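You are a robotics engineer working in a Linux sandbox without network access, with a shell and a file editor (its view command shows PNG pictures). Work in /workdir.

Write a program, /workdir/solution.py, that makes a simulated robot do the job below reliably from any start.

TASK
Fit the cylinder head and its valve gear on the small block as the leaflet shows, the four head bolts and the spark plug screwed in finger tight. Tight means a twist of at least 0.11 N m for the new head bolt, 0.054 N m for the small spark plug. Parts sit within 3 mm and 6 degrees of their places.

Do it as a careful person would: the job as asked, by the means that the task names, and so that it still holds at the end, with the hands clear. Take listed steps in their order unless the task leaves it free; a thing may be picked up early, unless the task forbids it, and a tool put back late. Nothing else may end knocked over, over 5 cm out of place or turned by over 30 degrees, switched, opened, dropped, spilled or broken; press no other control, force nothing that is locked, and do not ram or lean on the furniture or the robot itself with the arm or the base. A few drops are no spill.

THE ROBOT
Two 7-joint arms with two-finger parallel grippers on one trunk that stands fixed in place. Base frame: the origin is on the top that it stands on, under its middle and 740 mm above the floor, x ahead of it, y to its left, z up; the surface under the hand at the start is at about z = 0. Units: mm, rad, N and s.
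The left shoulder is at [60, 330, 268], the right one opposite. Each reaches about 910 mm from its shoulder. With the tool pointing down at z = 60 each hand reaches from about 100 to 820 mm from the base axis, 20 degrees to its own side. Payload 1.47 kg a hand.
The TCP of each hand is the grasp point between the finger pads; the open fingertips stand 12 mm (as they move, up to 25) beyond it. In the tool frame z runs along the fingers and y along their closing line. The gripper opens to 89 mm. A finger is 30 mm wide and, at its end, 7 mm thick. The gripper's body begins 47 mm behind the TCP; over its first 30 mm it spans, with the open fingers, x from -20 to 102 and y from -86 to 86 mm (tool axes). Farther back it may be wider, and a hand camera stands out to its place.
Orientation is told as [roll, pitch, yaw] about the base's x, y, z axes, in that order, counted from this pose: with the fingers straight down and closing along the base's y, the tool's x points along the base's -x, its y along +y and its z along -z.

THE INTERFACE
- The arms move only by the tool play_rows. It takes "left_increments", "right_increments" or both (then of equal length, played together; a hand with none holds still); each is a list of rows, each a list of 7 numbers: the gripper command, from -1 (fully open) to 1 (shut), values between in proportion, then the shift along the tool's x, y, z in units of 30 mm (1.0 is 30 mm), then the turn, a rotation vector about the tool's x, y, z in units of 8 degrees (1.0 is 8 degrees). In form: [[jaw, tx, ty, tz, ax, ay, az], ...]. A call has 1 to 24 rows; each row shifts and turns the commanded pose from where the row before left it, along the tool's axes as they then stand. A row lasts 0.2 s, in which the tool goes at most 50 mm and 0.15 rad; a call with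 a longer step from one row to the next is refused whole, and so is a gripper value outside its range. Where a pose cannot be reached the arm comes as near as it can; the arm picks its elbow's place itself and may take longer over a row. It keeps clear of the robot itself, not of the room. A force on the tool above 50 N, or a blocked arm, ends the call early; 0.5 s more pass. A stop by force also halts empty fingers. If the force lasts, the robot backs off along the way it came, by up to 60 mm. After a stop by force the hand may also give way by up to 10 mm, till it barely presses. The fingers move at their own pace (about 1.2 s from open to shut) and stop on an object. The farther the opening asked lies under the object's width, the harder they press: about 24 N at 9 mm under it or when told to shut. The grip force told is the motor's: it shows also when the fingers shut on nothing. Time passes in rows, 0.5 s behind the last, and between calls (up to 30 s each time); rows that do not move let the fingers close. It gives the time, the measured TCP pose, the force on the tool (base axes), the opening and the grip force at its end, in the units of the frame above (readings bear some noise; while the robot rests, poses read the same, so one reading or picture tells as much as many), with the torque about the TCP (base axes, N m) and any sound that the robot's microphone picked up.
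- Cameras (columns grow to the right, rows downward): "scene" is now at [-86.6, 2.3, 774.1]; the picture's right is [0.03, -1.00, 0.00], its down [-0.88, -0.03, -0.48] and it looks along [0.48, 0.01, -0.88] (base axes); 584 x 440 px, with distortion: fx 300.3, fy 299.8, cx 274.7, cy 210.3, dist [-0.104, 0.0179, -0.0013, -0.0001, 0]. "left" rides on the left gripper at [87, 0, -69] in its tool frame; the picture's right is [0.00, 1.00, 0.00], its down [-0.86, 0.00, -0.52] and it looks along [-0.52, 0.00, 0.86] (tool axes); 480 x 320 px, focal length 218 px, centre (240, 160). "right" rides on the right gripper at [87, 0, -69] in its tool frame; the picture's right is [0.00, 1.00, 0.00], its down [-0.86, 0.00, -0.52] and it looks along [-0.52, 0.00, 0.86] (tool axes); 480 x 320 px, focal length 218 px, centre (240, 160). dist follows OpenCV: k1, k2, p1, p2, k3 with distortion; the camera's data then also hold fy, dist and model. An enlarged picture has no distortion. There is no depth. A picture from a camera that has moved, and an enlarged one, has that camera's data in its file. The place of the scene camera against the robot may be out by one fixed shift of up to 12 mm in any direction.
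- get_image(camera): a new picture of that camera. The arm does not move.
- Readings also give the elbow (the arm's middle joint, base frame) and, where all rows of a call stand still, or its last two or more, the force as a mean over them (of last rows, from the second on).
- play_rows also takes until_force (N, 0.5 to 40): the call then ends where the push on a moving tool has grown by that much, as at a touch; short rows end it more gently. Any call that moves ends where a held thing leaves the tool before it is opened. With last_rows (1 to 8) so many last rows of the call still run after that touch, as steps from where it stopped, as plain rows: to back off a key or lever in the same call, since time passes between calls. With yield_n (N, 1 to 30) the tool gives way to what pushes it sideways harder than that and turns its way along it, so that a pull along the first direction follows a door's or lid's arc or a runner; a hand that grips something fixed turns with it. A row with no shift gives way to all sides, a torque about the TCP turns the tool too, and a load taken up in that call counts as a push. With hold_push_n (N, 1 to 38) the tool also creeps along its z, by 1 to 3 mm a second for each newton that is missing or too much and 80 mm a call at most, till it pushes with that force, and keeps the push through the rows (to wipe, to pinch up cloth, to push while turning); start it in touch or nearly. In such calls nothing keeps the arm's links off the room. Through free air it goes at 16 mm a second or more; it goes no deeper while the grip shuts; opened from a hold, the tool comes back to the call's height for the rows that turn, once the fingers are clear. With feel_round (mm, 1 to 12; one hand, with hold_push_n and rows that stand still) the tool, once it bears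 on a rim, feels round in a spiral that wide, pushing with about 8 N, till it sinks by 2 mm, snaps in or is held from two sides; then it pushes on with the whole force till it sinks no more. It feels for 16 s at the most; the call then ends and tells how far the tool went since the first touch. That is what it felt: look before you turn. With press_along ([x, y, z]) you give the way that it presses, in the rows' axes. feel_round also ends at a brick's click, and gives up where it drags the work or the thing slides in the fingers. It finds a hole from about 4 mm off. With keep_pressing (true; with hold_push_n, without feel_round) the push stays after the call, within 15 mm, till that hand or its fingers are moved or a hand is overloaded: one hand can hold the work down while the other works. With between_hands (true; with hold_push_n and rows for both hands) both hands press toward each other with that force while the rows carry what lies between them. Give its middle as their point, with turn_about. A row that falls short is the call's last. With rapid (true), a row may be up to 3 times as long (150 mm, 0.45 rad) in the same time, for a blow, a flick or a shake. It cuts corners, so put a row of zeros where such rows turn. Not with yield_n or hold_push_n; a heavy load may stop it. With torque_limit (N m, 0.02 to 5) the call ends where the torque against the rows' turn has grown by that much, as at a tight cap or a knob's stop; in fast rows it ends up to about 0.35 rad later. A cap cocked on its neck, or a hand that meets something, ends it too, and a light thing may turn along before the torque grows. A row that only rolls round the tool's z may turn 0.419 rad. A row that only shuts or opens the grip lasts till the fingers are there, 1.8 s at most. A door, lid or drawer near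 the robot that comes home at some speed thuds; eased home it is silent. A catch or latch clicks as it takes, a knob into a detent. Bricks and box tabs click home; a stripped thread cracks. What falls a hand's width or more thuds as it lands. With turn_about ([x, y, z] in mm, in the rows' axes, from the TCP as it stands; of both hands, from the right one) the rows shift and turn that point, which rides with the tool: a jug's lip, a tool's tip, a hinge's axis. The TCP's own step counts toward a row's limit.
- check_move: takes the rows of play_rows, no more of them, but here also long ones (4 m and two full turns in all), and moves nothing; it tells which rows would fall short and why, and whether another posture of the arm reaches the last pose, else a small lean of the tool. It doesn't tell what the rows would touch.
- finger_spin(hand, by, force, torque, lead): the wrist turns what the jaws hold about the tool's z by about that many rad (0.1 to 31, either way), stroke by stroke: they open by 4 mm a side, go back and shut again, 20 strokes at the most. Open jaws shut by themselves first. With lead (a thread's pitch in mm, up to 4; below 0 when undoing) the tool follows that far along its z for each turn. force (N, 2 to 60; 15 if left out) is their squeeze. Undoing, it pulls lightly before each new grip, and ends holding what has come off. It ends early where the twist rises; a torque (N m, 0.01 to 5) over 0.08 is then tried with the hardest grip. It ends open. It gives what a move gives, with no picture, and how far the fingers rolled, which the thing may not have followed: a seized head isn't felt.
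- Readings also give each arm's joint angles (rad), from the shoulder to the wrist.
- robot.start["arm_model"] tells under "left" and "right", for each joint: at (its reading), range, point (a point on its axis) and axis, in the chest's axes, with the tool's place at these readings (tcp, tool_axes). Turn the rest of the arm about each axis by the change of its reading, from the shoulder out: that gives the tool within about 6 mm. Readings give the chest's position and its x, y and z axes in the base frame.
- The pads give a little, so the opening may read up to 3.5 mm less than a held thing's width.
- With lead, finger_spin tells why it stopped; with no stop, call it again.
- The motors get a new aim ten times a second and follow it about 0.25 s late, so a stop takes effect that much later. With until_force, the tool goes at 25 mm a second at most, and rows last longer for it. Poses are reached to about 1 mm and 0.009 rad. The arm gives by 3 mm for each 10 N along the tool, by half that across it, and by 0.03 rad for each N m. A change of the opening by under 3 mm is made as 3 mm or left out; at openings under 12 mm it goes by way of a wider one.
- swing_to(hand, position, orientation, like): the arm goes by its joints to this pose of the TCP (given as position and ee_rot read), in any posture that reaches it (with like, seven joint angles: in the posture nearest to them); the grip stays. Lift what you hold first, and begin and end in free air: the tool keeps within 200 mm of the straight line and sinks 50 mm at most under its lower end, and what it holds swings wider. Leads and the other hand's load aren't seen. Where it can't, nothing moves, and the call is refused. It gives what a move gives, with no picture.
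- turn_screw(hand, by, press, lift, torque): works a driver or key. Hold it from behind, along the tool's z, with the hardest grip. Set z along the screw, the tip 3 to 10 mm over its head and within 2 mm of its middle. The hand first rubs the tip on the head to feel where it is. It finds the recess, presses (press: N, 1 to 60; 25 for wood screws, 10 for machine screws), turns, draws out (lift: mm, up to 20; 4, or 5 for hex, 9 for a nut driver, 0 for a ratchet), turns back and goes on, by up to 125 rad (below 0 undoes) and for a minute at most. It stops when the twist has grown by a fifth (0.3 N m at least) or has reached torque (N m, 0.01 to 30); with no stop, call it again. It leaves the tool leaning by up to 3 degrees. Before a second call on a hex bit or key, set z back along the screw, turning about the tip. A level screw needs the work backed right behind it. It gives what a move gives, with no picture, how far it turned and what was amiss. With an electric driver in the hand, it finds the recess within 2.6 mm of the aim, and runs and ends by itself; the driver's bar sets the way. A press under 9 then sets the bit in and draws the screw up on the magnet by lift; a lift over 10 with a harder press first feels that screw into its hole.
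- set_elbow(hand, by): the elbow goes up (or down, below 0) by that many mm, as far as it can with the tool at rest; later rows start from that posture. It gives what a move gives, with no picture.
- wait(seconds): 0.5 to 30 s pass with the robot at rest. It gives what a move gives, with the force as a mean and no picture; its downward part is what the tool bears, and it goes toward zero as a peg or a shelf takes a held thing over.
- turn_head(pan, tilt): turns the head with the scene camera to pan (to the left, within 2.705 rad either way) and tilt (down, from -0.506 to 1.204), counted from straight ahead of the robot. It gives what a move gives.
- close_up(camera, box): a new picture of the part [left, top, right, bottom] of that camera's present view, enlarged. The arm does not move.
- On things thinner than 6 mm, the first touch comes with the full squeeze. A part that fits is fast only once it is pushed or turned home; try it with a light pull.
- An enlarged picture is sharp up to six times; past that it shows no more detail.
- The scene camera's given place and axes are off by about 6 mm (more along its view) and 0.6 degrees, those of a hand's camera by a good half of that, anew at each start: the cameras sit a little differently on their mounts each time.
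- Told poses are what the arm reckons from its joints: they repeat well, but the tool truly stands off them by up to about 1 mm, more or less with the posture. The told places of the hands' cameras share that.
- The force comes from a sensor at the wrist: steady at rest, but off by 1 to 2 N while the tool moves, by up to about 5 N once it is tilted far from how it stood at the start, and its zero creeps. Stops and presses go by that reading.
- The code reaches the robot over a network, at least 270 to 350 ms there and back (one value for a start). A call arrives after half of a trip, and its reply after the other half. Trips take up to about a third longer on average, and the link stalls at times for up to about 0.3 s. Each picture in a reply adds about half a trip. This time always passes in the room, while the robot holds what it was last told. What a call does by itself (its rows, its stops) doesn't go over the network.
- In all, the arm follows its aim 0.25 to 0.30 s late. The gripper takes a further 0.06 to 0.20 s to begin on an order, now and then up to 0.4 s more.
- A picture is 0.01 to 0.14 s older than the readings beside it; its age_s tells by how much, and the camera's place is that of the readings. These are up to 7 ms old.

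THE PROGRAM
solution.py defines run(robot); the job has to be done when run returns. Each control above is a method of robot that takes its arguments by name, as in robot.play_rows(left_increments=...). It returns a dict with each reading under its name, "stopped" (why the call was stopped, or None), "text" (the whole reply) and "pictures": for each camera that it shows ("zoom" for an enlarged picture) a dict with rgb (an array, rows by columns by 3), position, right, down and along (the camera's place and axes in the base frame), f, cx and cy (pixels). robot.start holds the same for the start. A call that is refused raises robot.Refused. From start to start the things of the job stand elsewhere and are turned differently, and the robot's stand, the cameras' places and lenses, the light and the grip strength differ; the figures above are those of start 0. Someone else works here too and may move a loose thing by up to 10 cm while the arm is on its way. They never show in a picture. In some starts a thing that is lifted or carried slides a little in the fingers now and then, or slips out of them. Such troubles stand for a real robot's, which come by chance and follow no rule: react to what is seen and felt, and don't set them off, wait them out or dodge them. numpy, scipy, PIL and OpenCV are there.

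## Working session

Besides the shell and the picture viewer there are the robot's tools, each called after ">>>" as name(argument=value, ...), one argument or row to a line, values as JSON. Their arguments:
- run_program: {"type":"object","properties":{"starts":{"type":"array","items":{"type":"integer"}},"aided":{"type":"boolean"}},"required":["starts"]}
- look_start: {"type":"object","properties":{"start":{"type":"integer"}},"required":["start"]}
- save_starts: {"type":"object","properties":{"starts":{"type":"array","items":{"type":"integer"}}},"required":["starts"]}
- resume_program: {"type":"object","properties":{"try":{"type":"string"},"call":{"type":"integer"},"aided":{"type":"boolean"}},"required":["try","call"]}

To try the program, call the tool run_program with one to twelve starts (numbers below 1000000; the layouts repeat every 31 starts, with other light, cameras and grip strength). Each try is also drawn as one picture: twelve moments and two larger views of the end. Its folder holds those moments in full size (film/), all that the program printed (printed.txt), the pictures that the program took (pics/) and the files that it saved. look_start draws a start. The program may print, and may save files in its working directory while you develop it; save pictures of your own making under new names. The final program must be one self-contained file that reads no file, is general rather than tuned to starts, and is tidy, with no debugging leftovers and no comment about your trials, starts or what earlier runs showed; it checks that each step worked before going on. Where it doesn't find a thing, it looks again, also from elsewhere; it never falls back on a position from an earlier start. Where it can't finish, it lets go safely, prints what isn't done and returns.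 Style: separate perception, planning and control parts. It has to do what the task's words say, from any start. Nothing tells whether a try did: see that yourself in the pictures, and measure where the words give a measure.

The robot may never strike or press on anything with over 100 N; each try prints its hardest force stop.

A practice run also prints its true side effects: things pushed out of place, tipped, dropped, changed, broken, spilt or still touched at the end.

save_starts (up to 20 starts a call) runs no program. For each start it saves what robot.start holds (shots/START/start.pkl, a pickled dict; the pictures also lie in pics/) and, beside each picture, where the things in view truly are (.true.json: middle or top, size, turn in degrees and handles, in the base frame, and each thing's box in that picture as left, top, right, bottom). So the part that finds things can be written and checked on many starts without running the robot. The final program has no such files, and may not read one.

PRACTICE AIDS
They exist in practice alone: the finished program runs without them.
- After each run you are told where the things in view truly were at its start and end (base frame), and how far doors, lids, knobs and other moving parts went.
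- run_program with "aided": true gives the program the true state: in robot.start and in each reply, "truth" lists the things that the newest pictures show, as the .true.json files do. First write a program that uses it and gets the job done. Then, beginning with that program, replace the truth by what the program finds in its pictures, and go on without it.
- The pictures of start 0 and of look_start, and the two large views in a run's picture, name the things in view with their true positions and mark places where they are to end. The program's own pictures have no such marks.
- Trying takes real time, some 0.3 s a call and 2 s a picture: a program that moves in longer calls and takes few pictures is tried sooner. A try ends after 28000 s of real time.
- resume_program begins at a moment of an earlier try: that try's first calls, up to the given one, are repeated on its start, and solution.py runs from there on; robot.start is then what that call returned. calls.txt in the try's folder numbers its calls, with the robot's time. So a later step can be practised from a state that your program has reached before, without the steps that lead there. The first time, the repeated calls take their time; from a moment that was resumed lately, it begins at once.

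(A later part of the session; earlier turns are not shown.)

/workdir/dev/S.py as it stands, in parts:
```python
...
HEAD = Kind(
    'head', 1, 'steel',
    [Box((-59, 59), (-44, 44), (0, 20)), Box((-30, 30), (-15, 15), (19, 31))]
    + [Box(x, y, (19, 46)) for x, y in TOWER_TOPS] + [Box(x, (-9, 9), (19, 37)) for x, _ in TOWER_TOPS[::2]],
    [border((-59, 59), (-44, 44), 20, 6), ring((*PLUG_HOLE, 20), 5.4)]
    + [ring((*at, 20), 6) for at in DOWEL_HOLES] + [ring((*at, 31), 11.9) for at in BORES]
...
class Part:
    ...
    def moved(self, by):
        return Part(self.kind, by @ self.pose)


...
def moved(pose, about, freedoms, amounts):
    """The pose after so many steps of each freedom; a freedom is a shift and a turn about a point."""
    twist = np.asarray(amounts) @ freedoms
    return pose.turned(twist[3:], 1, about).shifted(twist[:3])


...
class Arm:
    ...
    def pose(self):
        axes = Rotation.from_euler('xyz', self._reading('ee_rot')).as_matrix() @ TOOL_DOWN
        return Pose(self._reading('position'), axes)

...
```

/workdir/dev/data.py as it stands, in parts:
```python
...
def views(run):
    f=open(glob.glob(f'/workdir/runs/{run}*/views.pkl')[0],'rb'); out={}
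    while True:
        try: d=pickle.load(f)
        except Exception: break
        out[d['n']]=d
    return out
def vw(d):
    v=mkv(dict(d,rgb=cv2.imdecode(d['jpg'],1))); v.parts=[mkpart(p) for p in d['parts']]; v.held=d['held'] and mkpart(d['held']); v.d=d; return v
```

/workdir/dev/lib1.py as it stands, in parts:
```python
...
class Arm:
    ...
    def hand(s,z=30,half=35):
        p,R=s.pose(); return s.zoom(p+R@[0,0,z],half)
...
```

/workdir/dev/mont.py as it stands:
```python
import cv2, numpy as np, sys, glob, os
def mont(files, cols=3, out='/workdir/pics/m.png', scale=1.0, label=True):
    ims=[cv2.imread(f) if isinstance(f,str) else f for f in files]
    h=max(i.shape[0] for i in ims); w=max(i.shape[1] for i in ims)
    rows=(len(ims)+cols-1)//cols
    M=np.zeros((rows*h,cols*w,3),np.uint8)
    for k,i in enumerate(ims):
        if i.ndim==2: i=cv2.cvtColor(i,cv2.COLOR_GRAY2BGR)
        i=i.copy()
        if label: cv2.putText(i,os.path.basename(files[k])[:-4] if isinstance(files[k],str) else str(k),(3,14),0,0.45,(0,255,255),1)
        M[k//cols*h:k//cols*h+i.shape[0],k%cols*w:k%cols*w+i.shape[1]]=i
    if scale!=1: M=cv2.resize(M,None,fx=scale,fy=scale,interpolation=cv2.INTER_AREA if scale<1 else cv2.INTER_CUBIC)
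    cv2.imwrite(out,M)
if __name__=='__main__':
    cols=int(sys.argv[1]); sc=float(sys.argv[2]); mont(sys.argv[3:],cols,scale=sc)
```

```bash
cd /workdir/dev; cat > t37.py <<'E'
from data import *
from S import *
V=views('026_start10')
for n in (111,112,119,120,137,138):
    v=vw(V[n]); head=[p for p in v.parts if p.kind is HEAD][0]
    print(n,V[n]['who'][:2],'head',head.pose.p,round(head.pose.yaw,1),'tool',v.hand.pose.p,'held',v.held and v.held.moved(v.hand.pose).middle,[(t['name'][:6],t['centre']) for t in V[n]['truth'] if t['centre'][2]>90])
E
python3 t37.py; ls ../runs/026_start10 ../runs/026_start10/pics | head -20
```

```text
111 ['_held', '<lambda>'] head [ 335.18 -218.38   82.  ] -89.8 tool [ 335.  -209.3  152.3] held [ 335.05 -204.62  127.24] [('small ', [335.0, -219.0, 105.0]), ('valve ', [336.0, -233.0, 105.0]), ('bucket', [335.0, -204.0, 128.0]), ('valve ', [335.0, -205.0, 105.0])]
112 ['look_over', 'inspect'] head [ 335.18 -218.38   82.  ] -89.8 tool [ 334.7 -209.1  167. ] held None [('small ', [335.0, -219.0, 105.0]), ('valve ', [335.0, -233.0, 105.0]), ('bucket', [335.0, -205.0, 110.0]), ('valve ', [335.0, -205.0, 105.0])]
119 ['_held', '<lambda>'] head [ 335.03 -217.98   82.  ] -89.7 tool [ 334.6 -226.7  154.1] held [ 334.7  -231.44  129.25] [('small ', [335.0, -219.0, 105.0]), ('valve ', [335.0, -233.0, 105.0]), ('bucket', [335.0, -205.0, 110.0]), ('valve ', [335.0, -205.0, 105.0]), ('bucket', [335.0, -231.0, 129.0])]
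120 ['look_over', 'inspect'] head [ 335.03 -217.98   82.  ] -89.7 tool [ 334.6 -227.   172. ] held None [('small ', [335.0, -219.0, 105.0]), ('valve ', [335.0, -234.0, 105.0]), ('bucket', [335.0, -205.0, 110.0]), ('valve ', [335.0, -205.0, 105.0]), ('bucket', [335.0, -231.0, 119.0])]
137 ['_held', '<lambda>'] head [ 335.05 -217.82   82.  ] -89.7 tool [ 335.6 -225.8  154.1] held [ 335.56 -230.89  129.14] [('small ', [335.0, -219.0, 105.0]), ('valve ', [335.0, -234.0, 105.0]), ('bucket', [335.0, -205.0, 110.0]), ('valve ', [335.0, -205.0, 105.0]), ('bucket', [336.0, -231.0, 129.0])]
138 ['look_over', 'inspect'] head [ 335.05 -217.82   82.  ] -89.7 tool [ 335.1 -226.3  169.4] held None [('small ', [335.0, -220.0, 105.0]), ('valve ', [335.0, -234.0, 105.0]), ('bucket', [335.0, -206.0, 110.0]), ('valve ', [336.0, -205.0, 105.0]), ('bucket', [336.0, -232.0, 117.0])]
../runs/026_start10:
calls.txt
film
film.png
log.txt
pics
printed.txt
solution.py
views.pkl

../runs/026_start10/pics:
000_left.json
000_left.png
000_right.json
000_right.png
000_scene.json
000_scene.png
009_zoom.json
009_zoom.png
010_zoom.json
```

>>> resume_program(
  try="026_start10",
  call=340,
  aided=true,
)

```text
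start 10: the program ran to its end; ended at 700 s after 151 calls; force stops 0; side effects: ch tappet1 is still touched; picture: runs/027_start10/film.png
truly, at the start (base frame, mm): head dowel middle [445.0, -204.0, 12.0], turned -122.0 degrees; head dowel middle [472.0, -652.0, 12.0], turned 51.0 degrees; head gasket middle [431.0, 5.0, 15.0], turned -80.0 degrees; small cylinder head middle [123.0, -80.0, 23.0], turned 67.0 degrees; valve spring middle [197.0, -269.0, 11.0], turned -85.0 degrees; bucket tappet middle [560.0, -568.0, 8.0], turned -76.0 degrees; valve spring middle [238.0, -222.0, 11.0], turned 124.0 degrees; short camshaft middle [218.0, 208.0, 17.0], turned -117.0 degrees; camshaft cap middle [428.0, -138.0, 7.0], turned -151.0 degrees; camshaft cap middle [570.0, 122.0, 7.0], turned -8.0 degrees; head washer middle [430.0, -361.0, 16.0], turned -98.0 degrees; head washer middle [424.0, -403.0, 16.0], turned -98.0 degrees; head washer middle [418.0, -445.0, 16.0], turned -98.0 degrees; head washer middle [413.0, -486.0, 16.0], turned -98.0 degrees; new head bolt middle [498.0, -358.0, 49.0], turned -91.0 degrees; new head bolt middle [496.0, -406.0, 49.0], turned -74.0 degrees
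truly, at the end (base frame, mm): head dowel middle [370.0, -175.0, 80.0], turned -34.0 degrees; head dowel middle [300.0, -244.0, 80.0], turned 124.0 degrees; head gasket middle [335.0, -219.0, 81.0], turned -90.0 degrees; small cylinder head middle [335.0, -219.0, 105.0], turned -90.0 degrees; valve spring middle [335.0, -233.0, 105.0], turned 112.0 degrees; bucket tappet middle [335.0, -205.0, 110.0], turned 46.0 degrees; valve spring middle [335.0, -204.0, 105.0], turned -129.0 degrees; bucket tappet middle [333.0, -234.0, 127.0], turned -178.0 degrees; short camshaft middle [218.0, 208.0, 17.0], turned -117.0 degrees; camshaft cap middle [428.0, -138.0, 7.0], turned -151.0 degrees; camshaft cap middle [570.0, 122.0, 7.0], turned -8.0 degrees; head washer middle [430.0, -361.0, 16.0], turned -98.0 degrees; head washer middle [424.0, -403.0, 16.0], turned -98.0 degrees; head washer middle [418.0, -445.0, 16.0], turned -98.0 degrees; head washer middle [413.0, -486.0, 16.0], turned -98.0 degrees; new head bolt middle [498.0, -358.0, 49.0], turned -91.0 degrees
```

>>> resume_program(
  try="026_start7",
  call=361,
  aided=true,
)

```text
start 7: the program ran to its end; ended at 569 s after 34 calls; force stops 0; side effects: ch tappet0 is still touched; picture: runs/028_start7/film.png
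truly, at the start (base frame, mm): head dowel middle [268.0, -168.0, 12.0], turned 53.0 degrees; head gasket middle [409.0, 406.0, 15.0], turned -94.0 degrees; small cylinder head middle [402.0, 601.0, 23.0], turned -43.0 degrees; bucket tappet middle [185.0, 265.0, 8.0], turned -173.0 degrees; valve spring middle [138.0, 240.0, 11.0], turned 95.0 degrees; bucket tappet middle [424.0, 237.0, 8.0], turned -127.0 degrees; head washer middle [355.0, 94.0, 16.0], turned -81.0 degrees; head washer middle [362.0, 53.0, 16.0], turned -81.0 degrees; head washer middle [368.0, 11.0, 16.0], turned -81.0 degrees; head washer middle [375.0, -30.0, 16.0], turned -81.0 degrees; new head bolt middle [447.0, 59.0, 49.0], turned -93.0 degrees; new head bolt middle [445.0, 11.0, 49.0], turned -76.0 degrees; new head bolt middle [443.0, -37.0, 49.0], turned -59.0 degrees; new head bolt middle [441.0, -85.0, 49.0], turned -42.0 degrees; small spark plug middle [278.0, -21.0, 43.0], turned -91.0 degrees; gasket rest middle [409.0, 406.0, 7.0], turned -94.0 degrees
truly, at the end (base frame, mm): head gasket middle [285.0, 230.0, 81.0], turned -90.0 degrees; small cylinder head middle [286.0, 230.0, 105.0], turned -90.0 degrees; valve spring middle [285.0, 216.0, 105.0], turned 24.0 degrees; bucket tappet middle [159.0, 357.0, 21.0], turned -175.0 degrees; bucket tappet middle [286.0, 244.0, 110.0], turned -130.0 degrees; short camshaft middle [272.0, 583.0, 26.0], turned -89.0 degrees; new head bolt middle [447.0, 59.0, 49.0], turned -93.0 degrees; new head bolt middle [445.0, 11.0, 49.0], turned -76.0 degrees; new head bolt middle [443.0, -37.0, 49.0], turned -59.0 degrees; new head bolt middle [441.0, -85.0, 49.0], turned -42.0 degrees; small spark plug middle [278.0, -21.0, 43.0],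 turned -91.0 degrees; camshaft cradle middle [271.0, 580.0, 14.0], turned -89.0 degrees; gasket rest middle [409.0, 406.0, 7.0], turned -94.0 degrees; dowel rack middle [279.0, 24.0, 9.0], turned -91.0 degrees; washer rest middle [365.0, 32.0, 7.0], turned -81.0 degrees; pin rack middle [250.0, -705.0, 8.0], turned -90.0 degrees
```

```bash
cd /workdir; cut -c1-260 runs/027_start10/log.txt | sed 's/array//g'; cut -c1-260 runs/028_start7/log.txt
```

```text
base [ 334.5 -227.1  154. ]
[('valve ', ([ 335., -233.,  105.]), 0), ('bucket', ([ 335., -231.,  129.]), 0)]
(0, -1) [ 0.2 -1.2 -2.2] free [  0.6  -1.2 -10.4] F [0.3 0.  0.2] [ 0.  -0.1  0.2] T [-30.   0.   0.] [-10. -10.  10.] r [ 33.3 -33.3] [('valve ', ([ 335., -233.,  105.]), 0), ('bucket', ([ 335., -232.,  119.]), 0)]
(0, -0.5) [ 0.6 -0.5 -2.5] STOP [ 0.2 -0.1 -7.2] F [-0.2  0.   0.3] [-0.1  0.   0.2] T [-20. -20.   0.] [-10.   0.  10.] r [ -0.  -33.3] [('valve ', ([ 335., -232.,  105.]), 0), ('bucket', ([ 335., -231.,  122.]), 0)]
(0, 0) [ 0.3 -0.2 -2. ] STOP [ 0.2 -0.3 -7.4] F [0.2 0.1 0.5] [0.  0.1 0.5] T [-10.  30.  10.] [ 0. 20. 10.] r [-40.   0.] [('valve ', ([ 335., -232.,  105.]), 0), ('bucket', ([ 335., -231.,  122.]), 0)]
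(0, 0.5) [-0.2  0.7 -1.9] STOP [ 0.1  0.8 -5.7] F [0.2 0.  0.8] [0.2 0.1 0.5] T [-10.  20.  10.] [-20.  40.  10.] r [-80. -40.] [('valve ', ([ 335., -232.,  105.]), 0), ('bucket', ([ 335., -231.,  124.]), 1)]
(0, 1) [-0.2  0.6 -1.5] STOP [ 0.1  0.7 -5.6] F [0.  0.  0.6] [-0.2 -0.1  0.5] T [10.  0. 10.] [ 20. -30.  10.] r [60. 40.] [('valve ', ([ 335., -232.,  105.]), 0), ('bucket', ([ 335., -231.,  124.]), 1)]
(0, 2) [-0.1  1.6 -2.3] STOP [ 0.2  1.7 -5.6] F [ 0.1 -0.3  0.5] [ 0.1 -0.2  0.2] T [40. 10.  0.] [30. 10.  0.] r [-33.3 100. ] [('valve ', ([ 335., -232.,  105.]), 0), ('bucket', ([ 335., -230.,  124.]), 1)]
(0, -1.5) [ 0.  -2.  -1.7] free [  0.2  -1.7 -10.6] F [0.3 0.3 0.1] [0.  0.2 0. ] T [-30. -10.   0.] [-30.   0.   0.] r [  -0. -100.] [('valve ', ([ 335., -233.,  105.]), 0), ('bucket', ([ 335., -233.,  119.]), 1)]
(0, -2) [-0.1 -1.7 -1.9] free [  0.3  -1.8 -10.3] F [0.2 0.1 0.1] [-0.1  0.   0.1] T [-10. -20.   0.] [  0. -30.   0.] r [100.   0.] [('valve ', ([ 335., -233.,  105.]), 0), ('bucket', ([ 335., -233.,  119.]), 1)]
(0, -2.5) [ 0.  -2.8 -2.5] STOP [ 0.3 -2.8 -5.1] F [-0.2  0.   0.8] [-0.1  0.1  0.7] T [10.  0.  0.] [-10.  20.   0.] r [-28.6 -14.3] [('valve ', ([ 335., -233.,  105.]), 0), ('bucket', ([ 335., -234.,  124.]), 1)]
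(0, -3) [ 0.1 -2.6 -2.3] STOP [-0.6 -2.5 -5.3] F [ 0.2 -0.2  0.8] [0.2 0.  0.5] T [30. 40.  0.] [20. 40.  0.] r [-80.  40.] [('valve ', ([ 335., -233.,  105.]), 0), ('bucket', ([ 334., -234.,  124.]), 1)]
(0, -4) [ 0.  -3.9 -2. ] STOP [ 0.2 -3.5 -5.8] F [-0.3  0.   0.4] [-0.1 -0.1  0.1] T [ 10. -40.  10.] [ 10. -30.  10.] r [100.   33.3] [('valve ', ([ 335., -233.,  105.]), 0), ('bucket', ([ 335., -235.,  124.]), 1)]
(0, -1.2) [ 0.1 -1.7 -1.6] STOP [ 0.3 -1.5 -8.4] F [ 0.9 -0.1  0.2] [ 0.3 -0.1 -0.1] T [-30.   0.  10.] [-20.   0.  10.] r [ -0.  -66.7] [('valve ', ([ 335., -233.,  105.]), 0), ('bucket', ([ 335., -233.,  121.]), 1)]
(0.7, -1.2) [ 0.6 -1.5 -2.2] STOP [ 0.8 -1.5 -8.3] F [0.  0.1 0.1] [0.1 0.  0.1] T [-20.  10.   0.] [-20.  30.   0.] r [-100.   -66.7] [('valve ', ([ 335., -232.,  105.]), 0), ('bucket', ([ 336., -233.,  121.]), 1)]
(1.4, -1.2) [ 1.8 -0.8 -1.9] STOP [ 2.1 -0.8 -5.5] F [0.1 0.  0.5] [ 0.1 -0.1  0.2] T [-10.  30.  10.] [10. 20. 10.] r [-66.7  33.3] [('valve ', ([ 335., -232.,  105.]), 0), ('bucket', ([ 337., -232.,  124.]), 1)]
(2.1, -1.2) [ 1.8 -1.7 -1.6] STOP [ 2.  -1.8 -5.6] F [-0.1  0.1  0.4] [-0.2  0.   0.3] T [-30. -10.  10.] [  0. -20.   0.] r [66.7  0. ] [('valve ', ([ 335., -232.,  105.]), 0), ('bucket', ([ 337., -233.,  124.]), 1)]
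(3, -1.2) [ 2.6 -0.8 -1.7] STOP [ 2.9 -1.1 -5.2] F [-0.1 -0.1  0.6] [-0.1  0.   0.4] T [-10. -10. -10.] [-20. -10. -10.] r [ 25. -50.] [('valve ', ([ 335., -233.,  105.]), 0), ('bucket', ([ 338., -232.,  124.]), 1)]
(-0.7, -1.2) [-1.  -1.2 -2.6] STOP [-0.7 -1.1 -7.5] F [ 0.4 -0.2  0.3] [ 0.1 -0.1  0.1] T [20. 20.  0.] [ 0. 10.  0.] r [-33.3   0. ] [('valve ', ([ 335., -233.,  105.]), 0), ('bucket', ([ 334., -232.,  122.]), 1)]
(-1.4, -1.2) [-0.9 -1.2 -2.2] STOP [-0.9 -1.2 -7.7] F [ 0.  -0.1  0.4] [ 0.1 -0.2  0.4] T [ 20. -20.   0.] [20. 10.  0.] r [-25.  50.] [('valve ', ([ 335., -233.,  105.]), 0), ('bucket', ([ 334., -232.,  122.]), 1)]
(-2.1, -1.2) [-1.8 -1.1 -2.5] STOP [-1.8 -0.9 -5.5] F [ 0.1 -0.3  0.5] [ 0.  -0.4  0.1] T [30. 40.  0.] [50. 20.  0.] r [-66.7 166.7] [('valve ', ([ 335., -233.,  105.]), 0), ('bucket', ([ 333., -232.,  124.]), 0)]
(-3, -1.2) [-3.1 -1.1 -2.7] STOP [-2.6 -0.8 -5.7] F [-0.2  0.   0.5] [0.  0.1 0.3] T [-20. -20. -10.] [-20.   0.   0.] r [ -0.  -66.7] [('valve ', ([ 335., -233.,  105.]), 1), ('bucket', ([ 332., -232.,  124.]), 0)]
(2, 1) [ 1.5  0.6 -2.4] STOP [ 1.5  0.7 -5.6] F [0.3 0.6 0.7] [0.  0.4 0.8] T [-100.   40.  -10.] [-70.   0.   0.] r [ -0.  -87.5] [('valve ', ([ 335., -233.,  105.]), 0), ('bucket', ([ 336., -231.,  124.]), 0)]
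(-2, -3.2) [-1.9 -3.1 -2.3] STOP [-1.6 -2.9 -5.6] F [ 0.2 -0.1  0.7] [0.1 0.1 0.5] T [ 0. 20.  0.] [-10.  10.   0.] r [-20. -20.] [('valve ', ([ 335., -233.,  105.]), 0), ('bucket', ([ 333., -234.,  124.]), 0)]
start [163.  357.9  37.9] [-0.15 -0.55 -0.15  3.14 -0.1   0.97  0.07] [-49.  321.1 545. ]
    up ["left hand would fall short: row 3, 4, 5, 6, 7, 8 (row 3: the arm would meet the robot's body; short by 8.0 mm and 0.0 rad; no clear posture reaches the last pose from here; it does with the tool turned by [0.209, -0.14, -0.07] rad about the base axes)
    axis ['every row is in reach']
    up8 out ['every row is in reach']
    out ['every row is in reach']
elbow200 [163.  357.9  37.9] [-0.15 -0.55 -0.15  3.14 -0.1   0.97  0.07] [-49.  321.1 545. ]
    up ["left hand would fall short: row 3, 4, 5, 6, 7, 8 (row 3: the arm would meet the robot's body; short by 8.0 mm and 0.0 rad; no clear posture reaches the last pose from here; it does with the tool turned by [0.209, -0.14, -0.07] rad about the base axes)
    axis ['every row is in reach']
    up8 out ['every row is in reach']
    out ['every row is in reach']
elbow-30 [163.5 358.3  37.7] [ 0.31 -0.68 -0.81  3.11 -0.54  1.07  0.38] [-76.1 413.  519. ]
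    up ["left hand would fall short: row 3, 4, 5, 6, 7, 8 (row 3: the arm would meet the robot's body; short by 8.0 mm and 0.0 rad; no clear posture reaches the last pose from here; it does with the tool turned by [0.209, -0.14, -0.07] rad about the base axes)
    axis ['every row is in reach']
    up8 out ['every row is in reach']
    out ['every row is in reach']
elbow-60 [163.4 358.3  37.7] [ 0.55 -0.91 -1.16  3.08 -0.82  1.26  0.6 ] [-101.1  485.   465. ]
    up ["left hand would fall short: row 3, 4, 5, 6, 7, 8 (row 3: the arm would meet the robot's body; short by 8.0 mm and 0.0 rad; no clear posture reaches the last pose from here; it does with the tool turned by [0.209, -0.14, -0.07] rad about the base axes)
    axis ['every row is in reach']
    up8 out ['every row is in reach']
    out ['every row is in reach']
elbow-60 [163.5 358.3  37.7] [ 0.64 -1.09 -1.3   3.05 -0.96  1.42  0.72] [-113.   523.   414.9]
    up ["left hand would fall short: row 3, 4, 5, 6, 7, 8 (row 3: the arm would meet the robot's body; short by 8.0 mm and 0.0 rad; no clear posture reaches the last pose from here; it does with the tool turned by [0.209, -0.14, -0.07] rad about the base axes)
    axis ['every row is in reach']
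    up8 out ['every row is in reach']
    out ['every row is in reach']
elbow200 [163.3 358.2  37.6] [ 0.07 -0.58 -0.46  3.13 -0.3   1.    0.21] [-59.9 360.9 538.1]
    up ["left hand would fall short: row 3, 4, 5, 6, 7, 8 (row 3: the arm would meet the robot's body; short by 8.0 mm and 0.0 rad; no clear posture reaches the last pose from here; it does with the tool turned by [0.209, -0.14, -0.07] rad about the base axes)
    axis ['every row is in reach']
    up8 out ['every row is in reach']
    out ['every row is in reach']
{'left': {'at': [-0.7573, -0.3166, 0.29304, 2.21779, 0.09547, 1.23011, 2.63126], 'range': [[-3.05433, 3.05433], [-2.02458, 2.05949], [-3.05433, 3.05433], [-0.05236, 3.15905], [-3.05433, 3.05433], [-1.65806, 3.10669], [-3.05433, 3.05433]], 'point': [[60.0, 330.
rise False [163.6 358.2  50.4] [ 0.06 -0.66 -0.45  3.12 -0.3   1.08  0.21] [-79.9 360.8 529. ]
    up ["left hand would fall short: row 1, 2, 3, 4, 5, 6, 7, 8 (row 1: the arm would meet the robot's body; short by 8.0 mm and 0.0 rad; another posture of the arm reaches the last pose)"]
    axis ['every row is in reach']
    up8 out ["left hand would fall short: row 1 (row 1: the arm would meet the robot's body; short by 8.0 mm and 0.0 rad; another posture of the arm reaches the last pose)"]
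    out ['every row is in reach']
```

```bash
cd /workdir; ls; wc -l src/*.py; cat src/a_geometry.py src/b0_robot.py src/b1_kit.py
```

```text
dev
log.txt
old
pics
runs
shots
solution.py
src
start0
  105 src/a_geometry.py
   29 src/b0_robot.py
  258 src/b1_kit.py
  123 src/c1_view.py
  169 src/c2_fit.py
  121 src/c3_search.py
  144 src/c4_scene.py
  282 src/d1_plan.py
  102 src/d2_routes.py
  337 src/e_control.py
  377 src/f_job.py
 2047 total
"""Fits the cylinder head and its valve gear on the block.

The file has five parts: geometry, the kit, perception, planning, control, and the job that ties
them together. Lengths are in mm and angles in degrees unless a name says otherwise.
"""
from collections import Counter
from contextlib import suppress
from copy import copy
from dataclasses import dataclass, replace
from functools import lru_cache
from heapq import heappop, heappush
from itertools import islice, product

import cv2
import numpy as np
from scipy import ndimage
from scipy.optimize import least_squares
from scipy.spatial.transform import Rotation


# ----------------------------------------------------------------------------------------------
# Geometry
# ----------------------------------------------------------------------------------------------

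X, Y, Z = np.eye(3)
TOOL_DOWN = np.diag([-1.0, 1.0, -1.0])


def rotation(axis, angle):
    return Rotation.from_rotvec(np.radians(angle) * np.asarray(axis, float)).as_matrix()


def heading(angle):
    return np.array([np.cos(np.radians(angle)), np.sin(np.radians(angle)), 0.0])


def bearing(vector):
    return float(np.degrees(np.arctan2(vector[1], vector[0])))


def wrap(angle, period=360.0):
    return (angle + period / 2) % period - period / 2


def unit(vectors):
    return vectors / np.maximum(np.linalg.norm(vectors, axis=-1, keepdims=True), 1e-9)


def apart(a, b):
    """Level distance between two points."""
    return float(np.hypot(a[0] - b[0], a[1] - b[1]))


def off_segment(point, a, b):
    """Level distance from a point to the stretch between two others."""
    along = (b - a)[:2]
    return apart(point, a[:2] + along * np.clip((point - a)[:2] @ along / max(along @ along, 1e-9), 0, 1))


class Pose:
    """A rigid placement: origin p and axes R (columns)."""

    def __init__(self, p=(0, 0, 0), R=None):
        self.p = np.array(p, float)
        self.R = np.eye(3) if R is None else np.array(R, float)

    @classmethod
    def level(cls, p, yaw=0.0):
        return cls(p, rotation(Z, yaw))

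    @classmethod
    def tool(cls, p, yaw):
        """A tool that points straight down."""
        return cls(p, rotation(Z, yaw) @ TOOL_DOWN)

    def __call__(self, points):
        return np.asarray(points, float) @ self.R.T + self.p

    def __matmul__(self, other):
        return Pose(self(other.p), self.R @ other.R)

    def inverse(self):
        return Pose(-self.R.T @ self.p, self.R.T)

    def shifted(self, by):
        return Pose(self.p + by, self.R)

    def turned(self, axis, angle, about=None):
        about, turn = self.p if about is None else about, rotation(axis, angle)
        return Pose(about + turn @ (self.p - about), turn @ self.R)

    def turn_to(self, other):
        """Rotation vector in degrees, in the outer axes, that takes these axes to the other's."""
        return np.degrees(Rotation.from_matrix(other.R @ self.R.T).as_rotvec())

    @property
    def tilt(self):
        """Angle between the own z and the vertical line."""
        return float(np.degrees(np.arccos(min(1.0, abs(self.R[2, 2])))))

    @property
    def yaw(self):
        """Yaw of a part, or of a tool, once its lean is taken out."""
        R = self.R @ TOOL_DOWN if self.R[2, 2] < 0 else self.R
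        return bearing([R[0, 0] + R[1, 1], R[1, 0] - R[0, 1]])


# ----------------------------------------------------------------------------------------------
# What is known beforehand: the robot and the kit
# ----------------------------------------------------------------------------------------------

SIDE_SIGN = {'left': 1, 'right': -1}
SHOULDER = {side: np.array([60.0, 330.0 * sign, 0.0]) for side, sign in SIDE_SIGN.items()}
OTHER_SIDE = {'left': 'right', 'right': 'left'}
MAST = np.zeros(3)
ROBOT_FEET = [(MAST, 50.0)] + [(shoulder, 63.0) for shoulder in SHOULDER.values()]
FULL_OPENING = 88.7
HALF_FINGER = 15.0
HAND_FOCAL = 218.0
HAND_CAMERA = Pose((87, 0, -69), np.transpose([[0, 1, 0], [-0.856, 0, -0.517], [-0.517, 0, 0.856]]))


def fingertip(width):
    """How far the fingertips stand beyond the TCP at this opening; the fingers swing on 55 mm links."""
    return float(np.sqrt(55 ** 2 - (width / 2 - 8.9) ** 2) - 30.04)


def plain_yaw(side, place):
    """The tool's yaw with the wrist in the middle of its range: the camera is on the side away from the shoulder."""
    return bearing(place - SHOULDER[side]) + 180


def wrist_twist(side, tool):
    return wrap(tool.yaw - plain_yaw(side, tool.p))


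def line(a, b):
    """Rows of (point, tangent) along a straight edge."""
    a, b = np.array(a, float), np.array(b, float)
    count = max(3, int(np.linalg.norm(b - a) / 1.6))
    shares = (np.arange(count)[:, None] + 0.5) / count
    return np.stack([a + shares * (b - a), np.tile(unit(b - a), (count, 1))], 1)


def ring(centre, radius, axis=Z):
    angles = np.linspace(0, 2 * np.pi, int(np.clip(5 * radius, 24, 64)), endpoint=False)[:, None]
    outward = np.cos(angles) * np.cross(axis, Y) + np.sin(angles) * Y
    return np.stack([centre + radius * outward, np.cross(axis, outward)], 1)


def border(x, y, z, corner=0.5):
    """The sides of a level rectangle that spans these ranges, without its rounded corners."""
    return np.vstack([line((x[0] + corner, at, z), (x[1] - corner, at, z)) for at in y]
                     + [line((at, y[0] + corner, z), (at, y[1] - corner, z)) for at in x])


def hexagon(z, radius):
    """A level hexagon with corners on the y axis."""
    corners = [radius * heading(angle) + z * Z for angle in range(30, 391, 60)]
    return np.vstack([line(a, b) for a, b in zip(corners, corners[1:])])


class Box:
    SKIN = 0.35

    def __init__(self, x, y, z):
        self.low, self.high = np.transpose([x, y, z]).astype(float)
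        self.corners = np.array([(a, b, c) for a in x for b in y for c in z], float)

    def _excess(self, points):
        return np.maximum(self.low - points, points - self.high)

    def distance(self, points):
        """The mm from each point to the surface; below 0 inside."""
        excess = self._excess(points)
        return np.linalg.norm(np.maximum(excess, 0), axis=-1) + np.minimum(excess.max(-1), 0)

    def surface(self, pitch):
        steps = [np.linspace(a, b, int(np.ceil((b - a) / pitch)) + 1) for a, b in zip(self.low, self.high)]
        points = np.stack(np.meshgrid(*steps), -1).reshape(-1, 3)
        return points[Box._excess(self, points).max(1) > -1e-6]

    def span(self, starts, ways):
        """Where rays enter and leave what lies under the skin."""
        meets = (np.array([[self.low + self.SKIN], [self.high - self.SKIN]]) - starts) / (ways + 1e-9)
        return meets.min(0).max(1), meets.max(0).min(1)

    def outline(self, eye):
        return []


class Rod(Box):
    """A cylinder along an axis, between two stations on it. A `plain` one has a smooth wall."""

    def __init__(self, radius, first, last, axis=Z, centre=(0, 0, 0), plain=True):
        self.radius, self.axis, self.plain = radius, axis, plain
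        self.ends = np.array([centre + first * axis, centre + last * axis], float)
        super().__init__(*(self.ends + radius * np.outer([-1, 1], 1 - axis)).T)
        self.corners = np.vstack([ring(end, radius, axis)[::2, 0] for end in self.ends])

    def _excess(self, points):
        radial = np.linalg.norm((points - self.ends[0]) * (1 - self.axis), axis=-1) - self.radius
        return np.stack([radial, super()._excess(points) @ self.axis], -1)

    def span(self, starts, ways):
        enters, leaves = super().span(starts, ways)
        starts, ways = (starts - self.ends[0]) * (1 - self.axis), ways * (1 - self.axis)
        a, b = (ways ** 2).sum(1) + 1e-9, (starts * ways).sum(1)
        root = np.sqrt(np.maximum(b ** 2 - a * ((starts ** 2).sum(1) - (self.radius - self.SKIN) ** 2), 0))
        return np.maximum(enters, (-b - root) / a), np.minimum(leaves, (-b + root) / a)

    def outline(self, eye):
        """The two lines along which the wall turns away from an eye."""
        across = np.cross(self.axis, unit(eye - self.ends.mean(0)))
        if not self.plain or np.linalg.norm(across) < 0.2:
            return []
        return [line(*(self.ends + side * self.radius * unit(across))) for side in (-1, 1)]


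def lobe(ends, angle, heel=8.8, reach=8.4, nose=4.5):
    """The solids and the edges of a cam lobe on the x axis, its nose so many degrees from z."""
    out, sine = rotation(X, angle) @ Z, (heel - nose) / reach
    flanks = [sine * out + side * np.sqrt(1 - sine ** 2) * np.cross(X, out) for side in (-1, 1)]
    edges = []
    for centre in np.outer(ends, X):
        back, front = ring(centre, heel, X), ring(centre + reach * out, nose, X)
        edges += [back[back[:, 0] @ out < sine * heel], front[front[:, 0] @ out > reach + sine * nose]]
        edges += [line(centre + heel * flank, centre + reach * out + nose * flank) for flank in flanks]
    middle = Rod((heel + nose) / 2, *ends, X, reach / 2 * out, plain=False)
    return [Rod(heel, *ends, X), middle, Rod(nose, *ends, X, reach * out)], edges


@dataclass(eq=False)
class Kind:
    """A kind of part in its own frame, in which z is up when the part is fitted."""
    name: str
    count: int
    material: str
    solids: list                    # its bulk, the piece that it is first known by ahead of the others
    edges: list                     # its sharp edges
    period: float = 0.0             # the turn about z that leaves it alike; 0 for any
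    stand: float = 0.0              # the height of the rack that it is laid out on
    laid_out: tuple = (Pose(),)     # its usual poses over the bench
    fallen: tuple = ()              # the other poses that it can come to rest in

    def __post_init__(self):
        self.edges = np.vstack(self.edges)
        self.corners = np.vstack([solid.corners for solid in self.solids])
        self.middle = (self.corners.min(0) + self.corners.max(0)) / 2
        self.radius = float(np.linalg.norm(self.corners - self.middle, axis=1).max())


def lying(radius, length, slope=0.0):
    """The pose of a round part on its side, with its lower end this far above the bench."""
    return Pose((0, length / 2, radius), rotation(X, 90 - slope))


DECK = 80.0
BOLT_HOLES = [(-38, 20), (38, -20), (38, 20), (-38, -20)]
DOWEL_HOLES = [(-45, 35), (24, -35)]
BORES = [(-14, 0), (14, 0)]
PLUG_HOLE = (0, -27)
TOWER_TOPS = [(x, y) for x in ((-46.75, -29.25), (29.25, 46.75)) for y in ((-28, -8), (8, 28))]
SHAFT_STEPS = [(8, -45, -25.2), (6.5, -23.1, -16.2), (6.5, -5.8, 11.7), (6.5, 22.2, 29.1), (8, 31.3, 51.1)]
COLLARS = [(-49, -45), (-25.2, -23.1), (29.1, 31.3), (51.1, 55)]
LOBE_ANGLES = {(-16.2, -5.8): -48, (11.7, 22.2): 48}
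PLATE = Box((-98, 98), (-64, 64), (0, 8))
LETTERING = Box((-24, 24), (-64, -47), (0, 24))

BLOCK = Kind(
    'block', 1, 'plate',
    [PLATE, Box((-62, 62), (-47, 47), (8, DECK))]
    + [Rod(9, 8, 16, centre=(x, y, 0), plain=False) for x in (-85, 85) for y in (-50, 50)],
    [border((-59, 59), (-44, 44), DECK, 6), ring((0, 0, DECK), 26)]
    + [ring((*at, DECK), 5.1) for at in BOLT_HOLES] + [ring((*at, DECK), 5.5) for at in DOWEL_HOLES],
    period=360)
DOWEL = Kind('dowel', 2, 'steel', [Rod(5, 0, 24)], [ring(24 * Z, 3.9), ring(Z, 5)], fallen=(lying(5, 24),))
GASKET = Kind(
    'gasket', 1, 'orange', [Box((-59, 59), (-44, 44), (0, 2))],
    [border((-59, 59), (-44, 44), 2, 6), ring(2 * Z, 26)]
    + [ring((*at, 2), 5.1) for at in BOLT_HOLES] + [ring((*at, 2), 6) for at in DOWEL_HOLES],
    period=360, stand=6, laid_out=(Pose(14 * Z),), fallen=(Pose(),))
HEAD = Kind(
    'head', 1, 'steel',
    [Box((-59, 59), (-44, 44), (0, 20)), Box((-30, 30), (-15, 15), (19, 31))]
    + [Box(x, y, (19, 46)) for x, y in TOWER_TOPS] + [Box(x, (-9, 9), (19, 37)) for x, _ in TOWER_TOPS[::2]],
    [border((-59, 59), (-44, 44), 20, 6), ring((*PLUG_HOLE, 20), 5.4)]
    + [ring((*at, 20), 6) for at in DOWEL_HOLES] + [ring((*at, 31), 11.9) for at in BORES]
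    + [ring((*at, 46), 5.1) for at in BOLT_HOLES] + [border(x, y, 46) for x, y in TOWER_TOPS],
    period=360)
SPRING = Kind('spring', 2, 'blue', [Rod(8.5, 1, 21)], [ring(21 * Z, 8.5), ring(21 * Z, 6), ring(Z, 8.5)],
              fallen=(lying(8.5, 22),))
TAPPET = Kind('tappet', 2, 'steel', [Rod(11, 0, 16.5)], [ring(16.5 * Z, 10.4)])
CAMSHAFT = Kind(
    'camshaft', 1, 'steel',
    [Rod(*step, X) for step in SHAFT_STEPS] + [Rod(9.7, *ends, X, plain=False) for ends in COLLARS]
    + [Rod(8.8, *ends, X, plain=False) for ends in LOBE_ANGLES] + [Rod(22.6, -55, -49, X, plain=False)],
    [ring(x * X, 22.6, X) for x in (-55, -49)] + [ring(x * X, 9.7, X) for x in np.ravel(COLLARS)[1:]]
    + [ring(x * X, 8.8, X) for ends in LOBE_ANGLES for x in ends],
    period=360, stand=16, laid_out=(Pose(16.6 * Z, rotation(Y, 7.0)), Pose(26 * Z)))
LOBES = [Kind('lobe', 1, 'steel', *lobe(ends, angle)) for ends, angle in LOBE_ANGLES.items()]
CAP = Kind('cap', 2, 'steel', [Box((-8.75, 8.75), (-28, 28), (0, 14))],
           [border((-8.75, 8.75), (-28, 28), 14), ring((0, -20, 14), 5.1), ring((0, 20, 14), 5.1)], period=180)
WASHER = Kind('washer', 4, 'brass', [Rod(9, 0, 3, plain=False)], [ring(3 * Z, 9), ring(3 * Z, 5)],
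              stand=10, laid_out=(Pose(14.3 * Z),), fallen=(Pose(),))
BOLT = Kind('bolt', 4, 'steel', [Rod(7, 75, 85, plain=False), Rod(9, 73, 75, plain=False), Rod(4, 0, 73)],
            [hexagon(85, 8.05), ring(74 * Z, 9), ring(0 * Z, 3.6)],
            period=60, stand=42, laid_out=(Pose(6 * Z),), fallen=(lying(4, 85, 3.9),))
PLUG = Kind(
    'plug', 1, 'steel',
    [Rod(5.5, 48, 64), Rod(6, 32, 48), Rod(3, 64, 74), Rod(8, 24, 32, plain=False), Rod(7.3, 12, 24), Rod(4.5, 0, 12)],
    [ring(74 * Z, 2.5), ring(64 * Z, 5.3), ring(0 * Z, 4.2)],
    stand=18, laid_out=(Pose(6 * Z),), fallen=(lying(7.5, 74),))
WIDE_KINDS = (HEAD, GASKET, CAMSHAFT, CAP)
LOOSE_KINDS = (*WIDE_KINDS, TAPPET, SPRING, WASHER, BOLT, PLUG, DOWEL)


@dataclass(eq=False)
class Part:
    kind: Kind
    pose: Pose

    @property
    def middle(self):
        return self.pose(self.kind.middle)

    @property
    def corners(self):
        return self.pose(self.kind.corners)

    @property
    def period(self):
        """The turn about the vertical that leaves it alike; 0 for any."""
        return 360 if self.pose.tilt > 30 else self.kind.period

    @property
    def on_stand(self):
        usual = self.kind.laid_out[-1].p[2]
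        return self.kind.stand > 0 and self.pose.R[2, 2] > 0.9 and abs(self.pose.p[2] - usual) < 4

    @property
    def on_side(self):
        return self.kind is not CAMSHAFT and self.pose.tilt > 30

    @property
    def on_block(self):
        return self.middle[2] > DECK - 15

    def outline(self, eye):
        """Points and tangents of its edges and round walls for an eye, leaving out what is sunk in its rack."""
        own_eye = self.pose.inverse()(eye)
        rows = np.vstack([self.kind.edges] + [row for solid in self.kind.solids for row in solid.outline(own_eye)])
        points, tangents = self.pose(rows[:, 0]), rows[:, 1] @ self.pose.R.T
        above = (points[:, 2] > self.kind.stand) | (not self.on_stand)
        return points[above], tangents[above]

    def hides(self, points, eye):
        inverse = self.pose.inverse()
        starts = inverse(points)
        spans = [solid.span(starts, unit(inverse(eye) - starts)) for solid in self.kind.solids]
        return np.any([leaves > np.maximum(enters, 0) for enters, leaves in spans], 0)

    def distance(self, points):
        own = self.pose.inverse()(points)
        return np.min([solid.distance(own) for solid in self.kind.solids], 0)

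    def moved(self, by):
        return Part(self.kind, by @ self.pose)


@lru_cache(maxsize=None)
def fingers(width):
    """The fingers and their links at this opening, in the tool's frame."""
    tip, half = fingertip(width), width / 2
    pieces = [(HALF_FINGER, half, half + 7, tip - 9, tip), (HALF_FINGER, half, half + 13.5, tip - 45, tip - 8),
              (17, half, half + 28, tip - 56, tip - 44), (17, half, half + 39, tip - 62, tip - 53),
              (20, 0, half + 48, -77, tip - 61)]
    solids = [Box((-x, x), sorted((sign * a, sign * b)), z) for x, a, b, *z in pieces for sign in (-1, 1)]
    return Kind('fingers', 1, '', solids, [np.zeros((0, 2, 3))])


HAND_BODY = [Box((-37, 37), (-50, 50), (-130, -65)), Box((-55, -33), (-30, 30), (-125, -80)),
             Box((37, 106), (-24, 24), (-100, -60))]
HAND_CORNERS = np.vstack([solid.surface(30) for solid in fingers(40).solids + HAND_BODY])


@lru_cache(maxsize=None)
def hand_points(width):
    """Points all over the hand at this opening, in the tool's frame."""
    solids = fingers(width).solids
    return np.vstack([solid.surface(pitch) for group, pitch in ((solids[:4], 7.5), (solids[4:], 12), (HAND_BODY, 20))
                      for solid in group])
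```

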